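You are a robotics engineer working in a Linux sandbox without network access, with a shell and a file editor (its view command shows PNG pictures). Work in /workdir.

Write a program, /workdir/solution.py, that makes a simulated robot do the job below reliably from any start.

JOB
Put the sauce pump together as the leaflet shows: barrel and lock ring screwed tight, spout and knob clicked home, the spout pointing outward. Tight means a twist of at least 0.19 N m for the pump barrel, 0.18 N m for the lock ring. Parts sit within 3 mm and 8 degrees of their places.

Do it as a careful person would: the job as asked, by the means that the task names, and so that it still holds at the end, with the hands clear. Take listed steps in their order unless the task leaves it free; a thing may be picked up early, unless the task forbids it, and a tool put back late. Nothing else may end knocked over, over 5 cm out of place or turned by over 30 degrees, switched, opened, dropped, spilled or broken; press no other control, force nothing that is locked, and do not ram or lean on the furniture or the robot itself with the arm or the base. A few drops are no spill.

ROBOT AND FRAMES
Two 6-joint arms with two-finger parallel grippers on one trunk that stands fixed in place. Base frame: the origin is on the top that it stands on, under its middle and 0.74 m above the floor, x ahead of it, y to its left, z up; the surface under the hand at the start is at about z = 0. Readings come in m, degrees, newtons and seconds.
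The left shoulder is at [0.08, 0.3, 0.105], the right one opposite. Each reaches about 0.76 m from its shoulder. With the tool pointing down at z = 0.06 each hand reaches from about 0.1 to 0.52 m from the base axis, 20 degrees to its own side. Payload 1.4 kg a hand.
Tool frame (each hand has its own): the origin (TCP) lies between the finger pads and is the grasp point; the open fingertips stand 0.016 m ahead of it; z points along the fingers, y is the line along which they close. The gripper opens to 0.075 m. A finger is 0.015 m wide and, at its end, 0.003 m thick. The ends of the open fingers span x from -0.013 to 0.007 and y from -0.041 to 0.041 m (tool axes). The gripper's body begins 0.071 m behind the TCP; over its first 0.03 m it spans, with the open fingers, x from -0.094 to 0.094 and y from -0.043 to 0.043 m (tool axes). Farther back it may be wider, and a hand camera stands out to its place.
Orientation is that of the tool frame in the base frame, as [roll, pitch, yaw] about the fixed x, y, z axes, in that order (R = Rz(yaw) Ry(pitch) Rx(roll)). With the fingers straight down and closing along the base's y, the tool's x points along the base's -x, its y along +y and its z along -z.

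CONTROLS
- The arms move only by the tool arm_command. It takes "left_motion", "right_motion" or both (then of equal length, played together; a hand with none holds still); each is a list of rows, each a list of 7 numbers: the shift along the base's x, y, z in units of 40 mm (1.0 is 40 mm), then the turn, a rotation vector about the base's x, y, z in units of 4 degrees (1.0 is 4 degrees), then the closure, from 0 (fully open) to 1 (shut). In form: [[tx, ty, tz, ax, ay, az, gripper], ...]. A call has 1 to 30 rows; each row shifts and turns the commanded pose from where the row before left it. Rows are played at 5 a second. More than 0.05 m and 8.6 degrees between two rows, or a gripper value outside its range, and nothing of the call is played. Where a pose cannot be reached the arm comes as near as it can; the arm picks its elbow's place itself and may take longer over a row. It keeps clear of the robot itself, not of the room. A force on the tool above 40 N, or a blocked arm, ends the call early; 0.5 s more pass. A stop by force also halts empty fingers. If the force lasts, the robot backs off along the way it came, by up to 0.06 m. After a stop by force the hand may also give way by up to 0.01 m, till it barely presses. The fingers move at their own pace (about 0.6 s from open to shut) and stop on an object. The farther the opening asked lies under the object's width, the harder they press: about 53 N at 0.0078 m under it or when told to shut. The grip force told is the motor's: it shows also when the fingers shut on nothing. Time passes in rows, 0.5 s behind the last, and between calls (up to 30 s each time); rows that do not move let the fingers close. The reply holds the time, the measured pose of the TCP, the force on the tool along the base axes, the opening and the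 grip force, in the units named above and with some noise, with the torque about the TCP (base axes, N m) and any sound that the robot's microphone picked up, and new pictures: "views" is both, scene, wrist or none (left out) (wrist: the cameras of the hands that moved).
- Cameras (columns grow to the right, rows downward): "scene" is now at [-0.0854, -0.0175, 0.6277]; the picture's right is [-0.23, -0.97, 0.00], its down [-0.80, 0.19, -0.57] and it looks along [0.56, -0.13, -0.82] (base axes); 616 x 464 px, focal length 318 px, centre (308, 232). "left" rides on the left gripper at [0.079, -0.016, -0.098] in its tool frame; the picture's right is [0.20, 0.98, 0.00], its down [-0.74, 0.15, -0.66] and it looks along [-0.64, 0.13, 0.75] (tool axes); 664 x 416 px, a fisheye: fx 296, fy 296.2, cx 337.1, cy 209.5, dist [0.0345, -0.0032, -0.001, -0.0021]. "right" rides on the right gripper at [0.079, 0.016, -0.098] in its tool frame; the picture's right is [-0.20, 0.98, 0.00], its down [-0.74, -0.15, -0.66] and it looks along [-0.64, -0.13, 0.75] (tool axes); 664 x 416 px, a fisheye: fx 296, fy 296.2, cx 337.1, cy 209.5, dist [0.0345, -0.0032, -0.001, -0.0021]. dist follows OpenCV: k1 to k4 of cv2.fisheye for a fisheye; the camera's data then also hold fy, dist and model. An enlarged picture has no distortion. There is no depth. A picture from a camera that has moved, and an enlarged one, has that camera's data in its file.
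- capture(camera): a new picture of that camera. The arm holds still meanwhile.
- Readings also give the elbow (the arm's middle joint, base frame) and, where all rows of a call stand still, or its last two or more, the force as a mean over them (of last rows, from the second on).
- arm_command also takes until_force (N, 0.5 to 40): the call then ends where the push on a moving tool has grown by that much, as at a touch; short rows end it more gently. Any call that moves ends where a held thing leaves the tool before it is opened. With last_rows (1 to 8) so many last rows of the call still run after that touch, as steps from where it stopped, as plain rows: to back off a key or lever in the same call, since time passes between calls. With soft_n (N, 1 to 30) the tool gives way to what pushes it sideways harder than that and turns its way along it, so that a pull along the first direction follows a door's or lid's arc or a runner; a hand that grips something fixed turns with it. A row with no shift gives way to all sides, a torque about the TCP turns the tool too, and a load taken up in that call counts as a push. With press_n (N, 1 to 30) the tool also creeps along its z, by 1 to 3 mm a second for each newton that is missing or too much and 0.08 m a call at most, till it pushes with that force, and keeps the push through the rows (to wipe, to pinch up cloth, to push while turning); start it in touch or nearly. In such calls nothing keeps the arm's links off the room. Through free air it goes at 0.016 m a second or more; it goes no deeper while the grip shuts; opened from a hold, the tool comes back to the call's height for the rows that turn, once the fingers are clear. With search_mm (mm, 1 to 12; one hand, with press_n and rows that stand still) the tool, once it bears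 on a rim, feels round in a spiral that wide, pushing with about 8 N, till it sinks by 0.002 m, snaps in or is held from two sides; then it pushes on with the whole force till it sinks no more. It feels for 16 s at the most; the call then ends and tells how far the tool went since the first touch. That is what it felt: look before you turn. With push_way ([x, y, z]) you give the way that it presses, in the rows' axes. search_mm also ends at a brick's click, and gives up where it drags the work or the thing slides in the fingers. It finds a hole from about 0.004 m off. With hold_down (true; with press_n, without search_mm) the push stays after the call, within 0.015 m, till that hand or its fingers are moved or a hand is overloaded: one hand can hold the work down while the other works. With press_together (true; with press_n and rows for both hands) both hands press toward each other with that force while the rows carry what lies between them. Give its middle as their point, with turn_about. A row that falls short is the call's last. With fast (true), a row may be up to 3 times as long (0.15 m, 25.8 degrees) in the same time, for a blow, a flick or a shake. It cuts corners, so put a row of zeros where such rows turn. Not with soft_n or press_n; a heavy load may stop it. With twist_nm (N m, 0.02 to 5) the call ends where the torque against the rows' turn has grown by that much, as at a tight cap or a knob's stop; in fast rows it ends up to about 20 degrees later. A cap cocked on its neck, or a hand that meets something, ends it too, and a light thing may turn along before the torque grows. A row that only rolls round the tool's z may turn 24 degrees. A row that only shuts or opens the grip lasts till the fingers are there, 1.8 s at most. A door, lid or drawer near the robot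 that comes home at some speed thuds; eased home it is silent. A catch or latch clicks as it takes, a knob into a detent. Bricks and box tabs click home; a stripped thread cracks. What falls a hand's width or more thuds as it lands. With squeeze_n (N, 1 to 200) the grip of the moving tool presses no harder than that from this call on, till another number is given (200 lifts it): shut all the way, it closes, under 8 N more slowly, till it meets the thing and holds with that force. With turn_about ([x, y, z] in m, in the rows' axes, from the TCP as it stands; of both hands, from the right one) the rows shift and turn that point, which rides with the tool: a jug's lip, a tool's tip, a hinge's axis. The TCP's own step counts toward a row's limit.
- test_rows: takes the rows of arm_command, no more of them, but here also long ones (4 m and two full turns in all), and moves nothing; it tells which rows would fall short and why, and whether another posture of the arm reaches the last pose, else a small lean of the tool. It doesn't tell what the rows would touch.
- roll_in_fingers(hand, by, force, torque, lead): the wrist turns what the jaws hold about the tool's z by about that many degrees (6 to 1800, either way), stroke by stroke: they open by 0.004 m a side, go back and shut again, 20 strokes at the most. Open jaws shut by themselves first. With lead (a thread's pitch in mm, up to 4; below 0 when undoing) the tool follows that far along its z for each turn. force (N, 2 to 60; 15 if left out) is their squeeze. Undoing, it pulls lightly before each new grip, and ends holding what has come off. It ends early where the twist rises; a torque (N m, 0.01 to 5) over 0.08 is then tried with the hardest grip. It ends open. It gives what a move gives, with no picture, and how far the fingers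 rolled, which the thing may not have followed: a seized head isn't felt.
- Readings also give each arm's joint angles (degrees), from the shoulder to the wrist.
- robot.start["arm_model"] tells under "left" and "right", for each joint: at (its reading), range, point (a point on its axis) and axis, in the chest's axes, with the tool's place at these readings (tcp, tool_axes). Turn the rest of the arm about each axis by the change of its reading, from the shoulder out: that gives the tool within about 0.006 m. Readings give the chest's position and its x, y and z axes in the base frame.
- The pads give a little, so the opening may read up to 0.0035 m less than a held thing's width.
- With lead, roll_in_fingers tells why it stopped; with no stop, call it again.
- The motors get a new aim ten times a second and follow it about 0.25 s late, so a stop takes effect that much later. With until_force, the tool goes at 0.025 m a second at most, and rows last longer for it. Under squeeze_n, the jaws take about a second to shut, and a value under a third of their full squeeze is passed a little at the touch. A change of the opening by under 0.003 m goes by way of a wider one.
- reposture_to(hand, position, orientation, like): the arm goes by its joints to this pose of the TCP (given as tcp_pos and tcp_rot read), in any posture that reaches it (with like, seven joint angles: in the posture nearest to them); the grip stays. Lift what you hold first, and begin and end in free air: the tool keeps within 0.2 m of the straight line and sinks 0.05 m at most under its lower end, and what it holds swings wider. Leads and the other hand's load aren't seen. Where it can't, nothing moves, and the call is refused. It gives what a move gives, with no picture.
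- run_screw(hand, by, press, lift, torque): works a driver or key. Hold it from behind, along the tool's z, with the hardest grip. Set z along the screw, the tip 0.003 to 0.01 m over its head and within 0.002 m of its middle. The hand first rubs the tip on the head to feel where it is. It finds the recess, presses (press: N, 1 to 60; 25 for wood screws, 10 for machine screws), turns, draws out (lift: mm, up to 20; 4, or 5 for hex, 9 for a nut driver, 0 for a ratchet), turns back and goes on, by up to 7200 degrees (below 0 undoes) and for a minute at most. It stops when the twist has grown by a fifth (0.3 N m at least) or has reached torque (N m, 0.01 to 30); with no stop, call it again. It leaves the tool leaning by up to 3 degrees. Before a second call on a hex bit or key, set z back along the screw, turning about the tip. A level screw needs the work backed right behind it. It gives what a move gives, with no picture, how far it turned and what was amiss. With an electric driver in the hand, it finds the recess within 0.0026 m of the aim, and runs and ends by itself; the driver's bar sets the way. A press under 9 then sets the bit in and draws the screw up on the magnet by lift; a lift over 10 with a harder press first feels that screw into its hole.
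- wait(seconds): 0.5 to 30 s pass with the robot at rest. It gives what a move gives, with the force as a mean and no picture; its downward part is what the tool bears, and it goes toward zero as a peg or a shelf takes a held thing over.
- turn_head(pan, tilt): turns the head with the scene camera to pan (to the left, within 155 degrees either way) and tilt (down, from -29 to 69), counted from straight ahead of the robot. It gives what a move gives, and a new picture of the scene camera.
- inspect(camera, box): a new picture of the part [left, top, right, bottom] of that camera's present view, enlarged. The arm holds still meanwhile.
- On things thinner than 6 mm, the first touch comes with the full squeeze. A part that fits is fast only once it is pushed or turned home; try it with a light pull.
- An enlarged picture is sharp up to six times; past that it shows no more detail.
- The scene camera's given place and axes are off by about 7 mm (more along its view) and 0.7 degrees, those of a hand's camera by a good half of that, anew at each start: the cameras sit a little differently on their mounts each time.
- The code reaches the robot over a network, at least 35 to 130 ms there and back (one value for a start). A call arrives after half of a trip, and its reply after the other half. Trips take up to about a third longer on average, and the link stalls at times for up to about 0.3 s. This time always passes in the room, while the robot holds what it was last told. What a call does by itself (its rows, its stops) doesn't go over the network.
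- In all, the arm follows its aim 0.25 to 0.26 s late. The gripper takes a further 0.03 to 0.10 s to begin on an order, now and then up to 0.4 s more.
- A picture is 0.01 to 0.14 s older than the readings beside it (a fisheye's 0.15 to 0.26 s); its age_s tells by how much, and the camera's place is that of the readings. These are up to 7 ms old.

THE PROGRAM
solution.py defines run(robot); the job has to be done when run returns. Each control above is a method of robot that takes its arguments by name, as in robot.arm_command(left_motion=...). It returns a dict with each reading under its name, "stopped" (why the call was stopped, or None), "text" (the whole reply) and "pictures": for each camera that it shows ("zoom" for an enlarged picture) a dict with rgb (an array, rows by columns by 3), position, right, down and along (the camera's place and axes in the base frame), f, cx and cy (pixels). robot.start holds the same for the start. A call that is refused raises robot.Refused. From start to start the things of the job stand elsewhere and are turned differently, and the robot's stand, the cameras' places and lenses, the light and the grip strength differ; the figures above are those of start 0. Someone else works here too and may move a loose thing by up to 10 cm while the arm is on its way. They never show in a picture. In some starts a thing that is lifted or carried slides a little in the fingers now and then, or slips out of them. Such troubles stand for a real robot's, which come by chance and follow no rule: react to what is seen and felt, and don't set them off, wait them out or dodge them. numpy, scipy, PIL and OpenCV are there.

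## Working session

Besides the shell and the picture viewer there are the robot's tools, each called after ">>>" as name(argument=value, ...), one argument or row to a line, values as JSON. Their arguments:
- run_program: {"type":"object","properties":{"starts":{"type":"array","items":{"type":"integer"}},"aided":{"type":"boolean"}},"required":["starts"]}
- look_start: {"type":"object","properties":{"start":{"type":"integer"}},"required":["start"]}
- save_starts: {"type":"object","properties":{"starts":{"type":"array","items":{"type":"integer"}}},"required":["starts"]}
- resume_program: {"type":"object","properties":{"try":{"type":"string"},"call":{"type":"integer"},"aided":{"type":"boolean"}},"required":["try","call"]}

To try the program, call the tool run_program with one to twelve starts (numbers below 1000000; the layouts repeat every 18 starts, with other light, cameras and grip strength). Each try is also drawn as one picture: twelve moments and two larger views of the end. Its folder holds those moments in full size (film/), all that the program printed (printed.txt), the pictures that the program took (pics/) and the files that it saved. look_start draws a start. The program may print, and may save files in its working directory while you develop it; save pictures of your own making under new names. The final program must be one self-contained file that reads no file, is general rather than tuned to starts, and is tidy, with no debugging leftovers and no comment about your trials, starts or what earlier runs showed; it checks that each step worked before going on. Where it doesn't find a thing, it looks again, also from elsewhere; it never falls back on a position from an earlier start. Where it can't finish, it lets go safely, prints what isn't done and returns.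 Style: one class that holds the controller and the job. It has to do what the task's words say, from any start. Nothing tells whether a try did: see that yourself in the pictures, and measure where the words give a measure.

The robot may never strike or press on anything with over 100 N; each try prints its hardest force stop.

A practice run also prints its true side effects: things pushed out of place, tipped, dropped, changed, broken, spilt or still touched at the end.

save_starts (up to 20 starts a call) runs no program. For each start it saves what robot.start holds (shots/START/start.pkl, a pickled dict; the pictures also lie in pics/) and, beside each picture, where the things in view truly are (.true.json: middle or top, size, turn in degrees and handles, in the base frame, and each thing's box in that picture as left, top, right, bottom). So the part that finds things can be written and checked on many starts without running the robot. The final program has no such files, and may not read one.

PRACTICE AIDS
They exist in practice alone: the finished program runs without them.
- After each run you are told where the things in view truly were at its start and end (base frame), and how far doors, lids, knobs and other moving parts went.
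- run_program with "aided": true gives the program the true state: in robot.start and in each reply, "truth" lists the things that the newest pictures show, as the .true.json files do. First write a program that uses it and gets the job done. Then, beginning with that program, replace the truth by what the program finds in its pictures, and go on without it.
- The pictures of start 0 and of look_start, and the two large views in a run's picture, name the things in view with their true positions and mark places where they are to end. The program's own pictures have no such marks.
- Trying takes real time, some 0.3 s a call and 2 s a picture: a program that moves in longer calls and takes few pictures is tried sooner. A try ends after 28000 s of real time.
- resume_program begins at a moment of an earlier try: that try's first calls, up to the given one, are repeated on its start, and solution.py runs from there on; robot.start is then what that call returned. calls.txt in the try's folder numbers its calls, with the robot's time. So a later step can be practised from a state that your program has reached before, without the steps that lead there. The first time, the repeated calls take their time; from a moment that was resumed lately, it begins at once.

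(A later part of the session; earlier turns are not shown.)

```bash
cd /workdir && ls && cat build.sh && wc -l src/*.py
```

```text
__pycache__
build.sh
dev
pics
pump.py
runs
shots
solution.py
src
start0
tmp
tools.py
#!/bin/sh
cd /workdir; cat src/*.py > pump.py
  215 src/10_geometry.py
  195 src/20_calibration.py
  177 src/30_shapes.py
   31 src/35_parts.py
  272 src/40_vision.py
  170 src/50_planning.py
  173 src/60_controller.py
  118 src/70_handling.py
   80 src/80_fitting.py
 1431 total
```

```bash
cd /workdir && cat src/10_geometry.py src/30_shapes.py src/35_parts.py
```

```text
"""Puts the sauce pump together.

The program first calibrates the scene camera and both arms on the tape frame of the bench. It
finds the parts by fitting their known shapes to the edges in enlarged pictures, and it measures
every part again in the hand before it fits it. Lengths are in m, angles in radians unless named.
"""
from collections import namedtuple
from itertools import product

import cv2
import numpy as np
from scipy.ndimage import label, maximum, median_filter
from scipy.optimize import least_squares
from scipy.spatial import cKDTree
from scipy.spatial.transform import Rotation
from scipy.stats import siegelslopes

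MM = 0.001
DEG = np.pi / 180
UP = np.array([0.0, 0.0, 1.0])


# ---------------------------------------------------------------- poses

def rot_x(a):
    return np.array([[1, 0, 0], [0, np.cos(a), -np.sin(a)], [0, np.sin(a), np.cos(a)]])


def rot_y(a):
    return np.array([[np.cos(a), 0, np.sin(a)], [0, 1, 0], [-np.sin(a), 0, np.cos(a)]])


def rot_z(a):
    return np.array([[np.cos(a), -np.sin(a), 0], [np.sin(a), np.cos(a), 0], [0, 0, 1]])


def rotation(vector):
    return Rotation.from_rotvec(vector).as_matrix()


def rotation_vector(R):
    return Rotation.from_matrix(R).as_rotvec()


def pose(R=np.eye(3), p=(0, 0, 0)):
    T = np.eye(4)
    T[:3, :3], T[:3, 3] = R, p
    return T


def inverse(T):
    return pose(T[:3, :3].T, -T[:3, :3].T @ T[:3, 3])


def apply(T, points):
    return np.asarray(points) @ T[:3, :3].T + T[:3, 3]


def nudge(x):
    """The pose of a shift x[:3] and a rotation vector x[3:]."""
    return pose(rotation(x[3:6]), x[:3])


def shifted(T, shift):
    return pose(T[:3, :3], T[:3, 3] + shift)


def standing(x, y, z=0.0, yaw=0.0):
    return pose(rot_z(yaw), (x, y, z))


def heading(T):
    return np.arctan2(T[1, 0], T[0, 0])


def lean(T):
    return np.arccos(np.clip(T[2, 2], -1, 1))


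def wrapped(angle):
    return (angle + np.pi) % (2 * np.pi) - np.pi


def norm(v):
    return np.linalg.norm(v, axis=-1)


def unit(v):
    return v / (norm(v)[..., None] + 1e-12)


def tool_axes(yaw, tilt=0.0):
    """Fingers down, the camera looking toward yaw, the fingers leaning that way by tilt."""
    return rot_z(yaw) @ rot_y(-tilt) @ np.diag([-1.0, 1.0, -1.0])


# ---------------------------------------------------------------- arms

SIDE, OTHER = {"left": 1, "right": -1}, {"left": "right", "right": "left"}
UPPER_ARM, FOREARM, WRIST_LINK = 0.264, np.array([-0.06, 0.0, 0.245]), 0.074
WRIST = np.array([-0.044, 0.0, -0.1663])
JOINT_LOW = np.array([-140, -85, 22, -88, -88, -118]) * DEG
JOINT_HIGH = np.array([140, 115, 165, 88, 88, 118]) * DEG
FULL_OPENING = 0.075


def shoulder(hand):
    return np.array([0.06, 0.3 * SIDE[hand], 0.105])


def link_frames(hand, q):
    """The frames of the six joints and of the tool."""
    steps = ((rot_z(q[0]), shoulder(hand)), (rot_y(q[1]), (0.02, 0, 0)), (rot_y(q[2]), (0, 0, UPPER_ARM)),
             (rot_y(q[3]), FOREARM), (rot_x(q[4]), (0, 0, WRIST_LINK)), (rot_z(q[5]), (0, 0, 0)),
             (np.eye(3), -WRIST))
    frames = [np.eye(4)]
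    for R, p in steps:
        frames.append(frames[-1] @ pose(R, p))
    return frames[1:]


def joint_angles(hand, T):
    """The elbow-up joint angles for a tool pose; a pose out of range gives a stretched arm."""
    wrist = apply(T, WRIST) - shoulder(hand)
    swing = np.arctan2(wrist[1], wrist[0])
    R = rot_z(-swing) @ T[:3, :3]
    bend = -np.arcsin(np.clip(R[1, 2], -1, 1))
    pitch = np.arctan2(R[0, 2], R[2, 2]) % (2 * np.pi)
    roll = heading(rot_x(-bend) @ rot_y(-pitch) @ R)
    out = np.hypot(wrist[0], wrist[1]) - 0.02 - WRIST_LINK * np.sin(pitch)
    up = wrist[2] - WRIST_LINK * np.cos(pitch)
    fore = norm(FOREARM)
    fold = np.arccos(np.clip((out ** 2 + up ** 2 - UPPER_ARM ** 2 - fore ** 2) / (2 * UPPER_ARM * fore), -1, 1))
    lift = np.arctan2(out, up) - np.arctan2(fore * np.sin(fold), UPPER_ARM + fore * np.cos(fold))
    elbow = fold + np.arctan2(-FOREARM[0], FOREARM[2])
    return np.array([swing, lift, elbow, pitch - lift - elbow, bend, roll])


def gravity_load(hand, q):
    """Roughly the torque of the arm's own weight on each joint."""
    frames = link_frames(hand, q)
    at = [F[:3, 3] for F in frames]
    masses = ((1, (at[1] + at[2]) / 2, 1.2), (2, (at[2] + at[3]) / 2, 1.0), (3, at[4], 0.45),
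              (5, apply(frames[5], (0.01, 0, 0.07)), 1.0))
    load = np.zeros(6)
    for joint, axis in enumerate((2, 1, 1, 1, 0, 2)):
        arm = sum(mass * (centre - at[joint]) for link, centre, mass in masses if link >= joint)
        load[joint] = 9.8 * (arm[0] * frames[joint][1, axis] - arm[1] * frames[joint][0, axis])
    return load


def nominal_mount(hand):
    """The hand camera's pose in the tool frame, as drawn."""
    s = SIDE[hand]
    axes = np.array([[0.203 * s, 0.979, 0.0], [-0.737, 0.153 * s, -0.658], [-0.644, 0.133 * s, 0.753]]).T
    return pose(Rotation.from_matrix(axes).as_matrix(), (0.0787, -0.0163 * s, -0.0976))


# ---------------------------------------------------------------- pictures

def project(picture, points, camera=None):
    """Pixel places of points; the pixel in row 0, column 0 spans from 0 to 1."""
    camera = picture["pose"] if camera is None else camera
    c = (np.asarray(points) - camera[:3, 3]) @ camera[:3, :3]
    if "dist" in picture:
        off = np.hypot(c[..., 0], c[..., 1]) + 1e-12
        angle = np.arctan2(off, c[..., 2])
        scale = angle * np.polyval([*picture["dist"][::-1], 1], angle ** 2) / off
    else:
        scale = 1 / np.maximum(c[..., 2], 1e-6)
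    focal = (picture["f"], picture.get("fy", picture["f"]))
    return c[..., :2] * scale[..., None] * focal + (picture["cx"], picture["cy"])


def sight_lines(picture, pixels):
    """Unit rays through pixels, in the camera's frame."""
    xy = (np.asarray(pixels, float) - (picture["cx"], picture["cy"])) / (picture["f"], picture.get("fy", picture["f"]))
    if "dist" not in picture:
        return unit(np.concatenate([xy, np.ones_like(xy[..., :1])], -1))
    off = angle = norm(xy)[..., None] + 1e-12
    for _ in range(8):
        angle = off / np.polyval([*picture["dist"][::-1], 1], angle ** 2)
    return np.concatenate([xy / off * np.sin(angle), np.cos(angle)], -1)


def on_plane(picture, pixels, z=0.0):
    camera = picture["pose"]
    rays = sight_lines(picture, pixels) @ camera[:3, :3].T
    return camera[:3, 3] + rays * ((z - camera[2, 3]) / rays[..., 2:])


def sample(image, pixels):
    """A float image's values at pixel places of any shape; NaN outside it."""
    flat = np.clip(pixels.reshape(-1, 2) - 0.5, -10, 5000).astype(np.float32)
    block = np.vstack([flat, np.zeros((1000 - len(flat) % 1000, 2), np.float32)]).reshape(-1, 1000, 2)
    values = cv2.remap(image, block, None, cv2.INTER_LINEAR, borderValue=(np.nan,) * 4)
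    return values.reshape(-1, *image.shape[2:])[:len(flat)].reshape(pixels.shape[:-1] + image.shape[2:])


def blurred(image, sigma):
    return cv2.GaussianBlur(image, (0, 0), sigma)


def yellowness(rgb):
    return (np.minimum(rgb[..., 0], 1.25 * rgb[..., 1]) - rgb[..., 2]) / (rgb.mean(-1) + 15)


def off_line(camera, points, tangents, rays):
    """The angle by which each ray of the camera misses its line."""
    across = unit(np.cross(points - camera[:3, 3], tangents))
    return (across * (rays @ camera[:3, :3].T)).sum(-1)


def robust_fit(residuals, start, scale=0.4):
    return least_squares(residuals, start, loss="soft_l1", f_scale=scale, x_scale=1e-3, max_nfev=25, ftol=1e-5)


# ---------------------------------------------------------------- shapes

Block = namedtuple("Block", "radius low high edges bevel x half")
Shape = namedtuple("Shape", "colour blocks bores pipe wire", defaults=((), (), None, None))


def block(radius, low, high, edges="", bevel=0, x=0, half=(0, 0)):
    """An upright cylinder, or a plate with round corners, in mm. Its edges that show in pictures are named
    by letters: t for top, b for bottom, s for sides. It narrows by bevel at the top, or widens if that is below 0."""
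    return Block(radius * MM, low * MM, high * MM, edges, bevel * MM, x * MM, np.array(half) * MM)


def pipe(*knots):
    """A bent rod in the x-z plane through knots (x, z, radius) in mm, as a chain of balls."""
    knots = np.array(knots) * MM
    run = np.r_[0, np.cumsum(norm(np.diff(knots[:, :2], axis=0)))]
    x, z, radius = (np.interp(np.linspace(0, run[-1], int(run[-1] / 0.003) + 1), run, k) for k in knots.T)
    return np.c_[x, 0 * x, z, radius]


def coil(radius, wire, turns, heights):
    """A spring whose wire passes these heights after these turns, in mm, as a chain of balls."""
    along = np.arange(turns[0], turns[-1], 1 / 32)
    return MM * np.c_[radius * np.cos(2 * np.pi * along), radius * np.sin(2 * np.pi * along),
                      np.interp(along, turns, heights), np.full(len(along), wire)]


def block_distance(b, points):
    out_x, out_y = np.abs(points[..., 0] - b.x) - b.half[0], np.abs(points[..., 1]) - b.half[1]
    narrowing = np.sign(b.bevel) * np.clip(points[..., 2] - b.high + abs(b.bevel), 0, abs(b.bevel))
    side = np.hypot(np.maximum(out_x, 0), np.maximum(out_y, 0)) - b.radius + narrowing
    end = np.maximum(b.low - points[..., 2], points[..., 2] - b.high)
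    return np.hypot(np.maximum(side, 0), np.maximum(end, 0)) + np.minimum(np.maximum(side, end), 0)


def distance(shape, points):
    """How far points, given in the shape's frame, lie outside it; below 0 inside."""
    d = np.full(points.shape[:-1], 1.0)
    for b in shape.blocks:
        d = np.minimum(d, block_distance(b, points))
    for b in shape.bores:
        wider = b._replace(low=b.low - MM, high=b.high + MM, bevel=b.bevel - MM * (b.bevel < 0))
        d = np.maximum(d, -block_distance(wider, points))
    if shape.pipe is not None:
        squares = (points ** 2).sum(-1)[..., None] - 2 * points @ shape.pipe[:, :3].T + (shape.pipe[:, :3] ** 2).sum(1)
        d = np.minimum(d, (np.sqrt(np.abs(squares)) - shape.pipe[:, 3]).min(-1))
    return d


def rim(b, z, spacing):
    """Points and tangents round a block at height z."""
    count = 4 * max(5, int(np.pi * b.radius / 2 / spacing)) if not b.half.any() else 4 * max(1, int(b.radius / spacing))
    angles = (np.arange(count) + 0.5) * 2 * np.pi / count
    out = np.c_[np.cos(angles), np.sin(angles)]
    points, normals = [np.sign(out) * b.half + b.radius * out], [out]
    for axis, side in product((0, 1), (-1, 1)):
        run = np.arange(spacing / 2 - b.half[1 - axis], b.half[1 - axis], spacing)[:, None]
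        normals.append(np.tile(side * np.eye(2)[axis], (len(run), 1)))
        points.append(normals[-1] * (b.half + b.radius) + run * np.eye(2)[1 - axis])
    points, normals = np.vstack(points) + (b.x, 0), np.vstack(normals)
    return np.c_[points, np.full(len(points), z)], np.c_[-normals[:, 1], normals[:, 0], np.zeros(len(points))]


def flanks(b, eye, spacing):
    """The upright lines along which a block's side turns away from the eye."""
    heights = np.arange(b.low + spacing / 2, b.high, spacing)
    for corner, side in product(product((-1, 1), repeat=2), (-1, 1)):
        centre = b.half * corner + (b.x, 0)
        to_eye = eye[:2] - centre
        angle = np.arctan2(to_eye[1], to_eye[0]) + side * np.arccos(b.radius / max(norm(to_eye), b.radius))
        out = np.array([np.cos(angle), np.sin(angle)])
        if (out * corner > 0).all():
            yield np.c_[np.tile(centre + b.radius * out, (len(heights), 1)), heights], np.tile(UP, (len(heights), 1))


def pipe_outline(chain, eye):
    centres, radii = chain[:, :3], chain[:, 3:]
    if len(chain) == 1:
        view = unit(eye - centres[0])
        across = unit(np.cross(view, (0.3, 1, 0)))
        out = rotation(np.linspace(0, 2 * np.pi, 40, endpoint=False)[:, None] * view) @ across
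        return [(centres + radii * out, np.cross(view, out))]
    along = unit(np.gradient(centres, axis=0))
    return [(centres + side * radii * unit(np.cross(along, eye - centres)), along) for side in (-1, 1)]


def sight_steps(points, eye):
    return points[:, None] + unit(eye - points)[:, None] * np.r_[1:30:1.5, 30:150:3][:, None] * MM


def outline(shape, eye, spacing=0.0025):
    """Points and tangents of the shape's edges that are seen from eye, all in the shape's frame."""
    if shape.wire is not None:
        return tuple(np.vstack(column) for column in zip(*pipe_outline(shape.wire, eye)))
    lines = [] if shape.pipe is None else pipe_outline(shape.pipe, eye)
    for b in (*shape.blocks, *shape.bores):
        rims = {("b", b.radius, b.low), ("t", b.radius, b.high - abs(b.bevel)), ("t", b.radius - b.bevel, b.high)}
        lines += [rim(b._replace(radius=radius), z, spacing) for letter, radius, z in sorted(rims) if letter in b.edges]
        lines += flanks(b, eye, spacing) if "s" in b.edges else []
    points, tangents = (np.vstack(column) for column in zip(*lines))
    seen = (distance(shape, sight_steps(points, eye)).min(1) > -0.2 * MM) & (np.abs(distance(shape, points)) < 0.5 * MM)
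    return points[seen], tangents[seen]


def surface(shape, spacing=0.006):
    """Points all over the shape."""
    points = []
    for b in shape.blocks:
        points += [rim(b, z, spacing)[0] for z in np.linspace(b.low, b.high, int((b.high - b.low) / spacing) + 2)]
        for inset in np.arange(spacing, b.radius + b.half[1], spacing):
            inner = b._replace(radius=max(b.radius - inset, 0), half=b.half - max(inset - b.radius, 0))
            points.append(rim(inner, b.high, 1.5 * spacing)[0])
    if shape.pipe is not None:
        ways = unit(np.array([way for way in product((-1, 0, 1), repeat=3) if any(way)], float))
        points.append((shape.pipe[::2, None, :3] + shape.pipe[::2, None, 3:] * ways).reshape(-1, 3))
    points = np.vstack(points)
    points = points[distance(shape, points) < 0.5 * MM]
    return points[np.unique(np.round(points / (0.6 * spacing)), axis=0, return_index=True)[1]]


def extent(shape):
    """The radius round the origin within which the shape lies."""
    reaches = [np.hypot(abs(b.x) + norm(b.half) + b.radius, b.high) for b in shape.blocks]
    return max(reaches + ([] if shape.pipe is None else list(norm(shape.pipe[:, :3]) + shape.pipe[:, 3])))


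def distance_to(solids, points):
    """How far points lie from the nearest of the solids, each a (shape, pose); at least 0.02 if far."""
    d = np.full(points.shape[:-1], 0.02)
    for shape, T in solids:
        near = norm(points - T[:3, 3]) < extent(shape) + 0.02
        if near.any():
            d[near] = np.minimum(d[near], distance(shape, apply(inverse(T), points[near])))
    return d


def floor_distance(solids, points):
    """How far points lie outside the patches of bench that the standing solids take up."""
    d = np.full(points.shape[:-1], 1.0)
    for shape, T in solids:
        local = apply(inverse(T), points) * (1, 1, 0)
        for b in shape.blocks:
            d = np.minimum(d, block_distance(b._replace(low=-1, high=1), local)) if b.low < 0.01 else d
        d = d if shape.blocks else np.minimum(d, norm(local) - shape.pipe[0, 3])
    return d


def rod_distance(points, a, b, radius):
    along = np.clip((points - a) @ (b - a) / ((b - a) @ (b - a)), 0, 1)
    return norm(points - a - along[..., None] * (b - a)) - radius


def outside(*gaps):
    """The distance from a box-like solid, given the gaps to it along its three axes."""
    return np.sqrt(sum(np.maximum(gap, 0) ** 2 for gap in gaps)) + np.minimum(np.maximum.reduce(gaps), 0)


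FINGER_TIP = 0.0165


def finger_distance(points, opening):
    """How far points in the tool frame lie from the fingers, which are flat blades that widen upward."""
    x, y, z = points[..., 0] / MM, (np.abs(points[..., 1]) - opening / 2) / MM, points[..., 2] / MM
    rear, thick = np.interp(z, (-58, -45, -17, 14), (-92, -62, -33, -4.5)), np.interp(z, (-58, -27, -13, 14), (37, 14, 7.6, 3))
    return MM * outside(np.maximum(x - 6.5, 0.7 * (rear - x)), np.maximum(-y, 0.95 * (y - thick)),
                        np.maximum(z - FINGER_TIP / MM, -70 - z))


def body_distance(hand, points):
    """How far points in the tool frame lie from the gripper's rail, motor and camera."""
    rail = outside(*np.moveaxis(np.abs(points - (-0.043, 0, -0.08)) - (0.051, 0.05, 0.02), -1, 0))
    motor = rod_distance(points, np.array([-0.044, 0, -0.1]), WRIST, 0.036)
    camera = np.array([0.084, -0.016 * SIDE[hand], -0.104])
    return np.minimum.reduce([rail, motor, norm(points - camera) - 0.026,
                              rod_distance(points, camera, np.array([0.0, 0.0, -0.125]), 0.016)])


# Each part stands on z = 0 with its main axis through the origin. The sizes are those of the edges
# that show in pictures.
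COLLAR = Shape("yellow", [block(12, 0.4, 10, "tbs", 0.4)], [block(6.35, 0.3, 10, "tb", -0.8)])
SHAPES = {
    "foot": Shape("steel", [block(19.9, 2.6, 18.2, "tb", 0.85, 26, (35.9, 7.95)), block(15, 17, 29.9, "ts", 0.4),
                            block(13, 17, 43.7, "ts", 0.35, 58)],
                  [block(10.35, 18, 29.9, "t", -1.1), block(9.35, 18, 43.7, "t", -1.5, 58)]),
    "large ball": Shape("steel", pipe=pipe((0, 9.5, 9.5))),
    "small ball": Shape("steel", pipe=pipe((0, 6.5, 6.5))),
    "barrel": Shape("steel", [block(19.8, 0.2, 64, "bs"), block(24.9, 64, 67.9, "t", 0.4), block(18.5, 67, 99.8, "ts", 0.5)],
                    [block(15.3, 0, 99.8, "t", -1.2)]),
    "spring": Shape("wire", [block(14, 0, 35.5, "tbs")], wire=coil(13.15, 0.7, (-0.9, 0, 4.22, 5.1), (0.9, 2.45, 33.7, 35.3))),
    "plunger": Shape("white", [block(14.9, 1.5, 13.1, "tb"), block(14.9, 5.3, 8.8, "tb"), block(6, 12, 98.7, "ts", 1.15)]),
    "gasket": Shape("red", [block(25.85, 0.2, 7.85, "tbs", 0.35)], [block(18.9, 0.6, 7.85, "tb", -0.75)]),
    "lid": Shape("black", [block(12, 0, 2.9, "tb", 0, 25, (58, 28)), block(25.1, 2, 13.2, "t")],
                 [block(18.95, 0, 13.2, "tb"), block(9.7, 0, 2.9, "tb", 0, 58)]),
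    "ring": Shape("white", [block(24.6, 2.2, 16, "bs"), block(23.4, 0, 18.9, "t", 0.4), block(19.35, 15, 18.9, "t")],
                  [block(6.5, 14.8, 18.9, "tb"), block(18.8, 0, 13.8)]),
    "collar": COLLAR,
    "second collar": COLLAR,
    "knob": Shape("red", [block(16.8, 0.8, 5, "b"), block(16.85, 5, 11.6, "ts"), block(14.35, 11, 21.8, "t")]),
    "stand": Shape("green", [block(14, 5, 32.8, "ts"), block(6, 0, 5.8, "tb", 0, -52, (79, 24))],
                   [block(10.6, 5, 32.8, "t"), block(7, 4, 5.8, "t", 0, -112), block(4.9, 4, 5.8, "t", 0, -64)]),
    "spout": Shape("steel", [block(9, 0, 105, "bs")], pipe=pipe((0, 105, 9), (2.5, 114, 9), (13.8, 119.5, 9), (32.6, 119.4, 8.5),
                                                                (45.4, 116.8, 7.2), (52.3, 111.1, 6.7), (54.8, 102, 6.2))),
}
POST = Shape("black", [block(54, 0, 25), block(36, 25, 110), block(26, 110, 560)])
ARM_BASE = Shape("black", [block(5, 0, 6, half=(32, 96)), block(50, 0, 140)])
FIXTURES = [(POST, np.eye(4))] + [(ARM_BASE, standing(*shoulder(hand)[:2])) for hand in SIDE]
```

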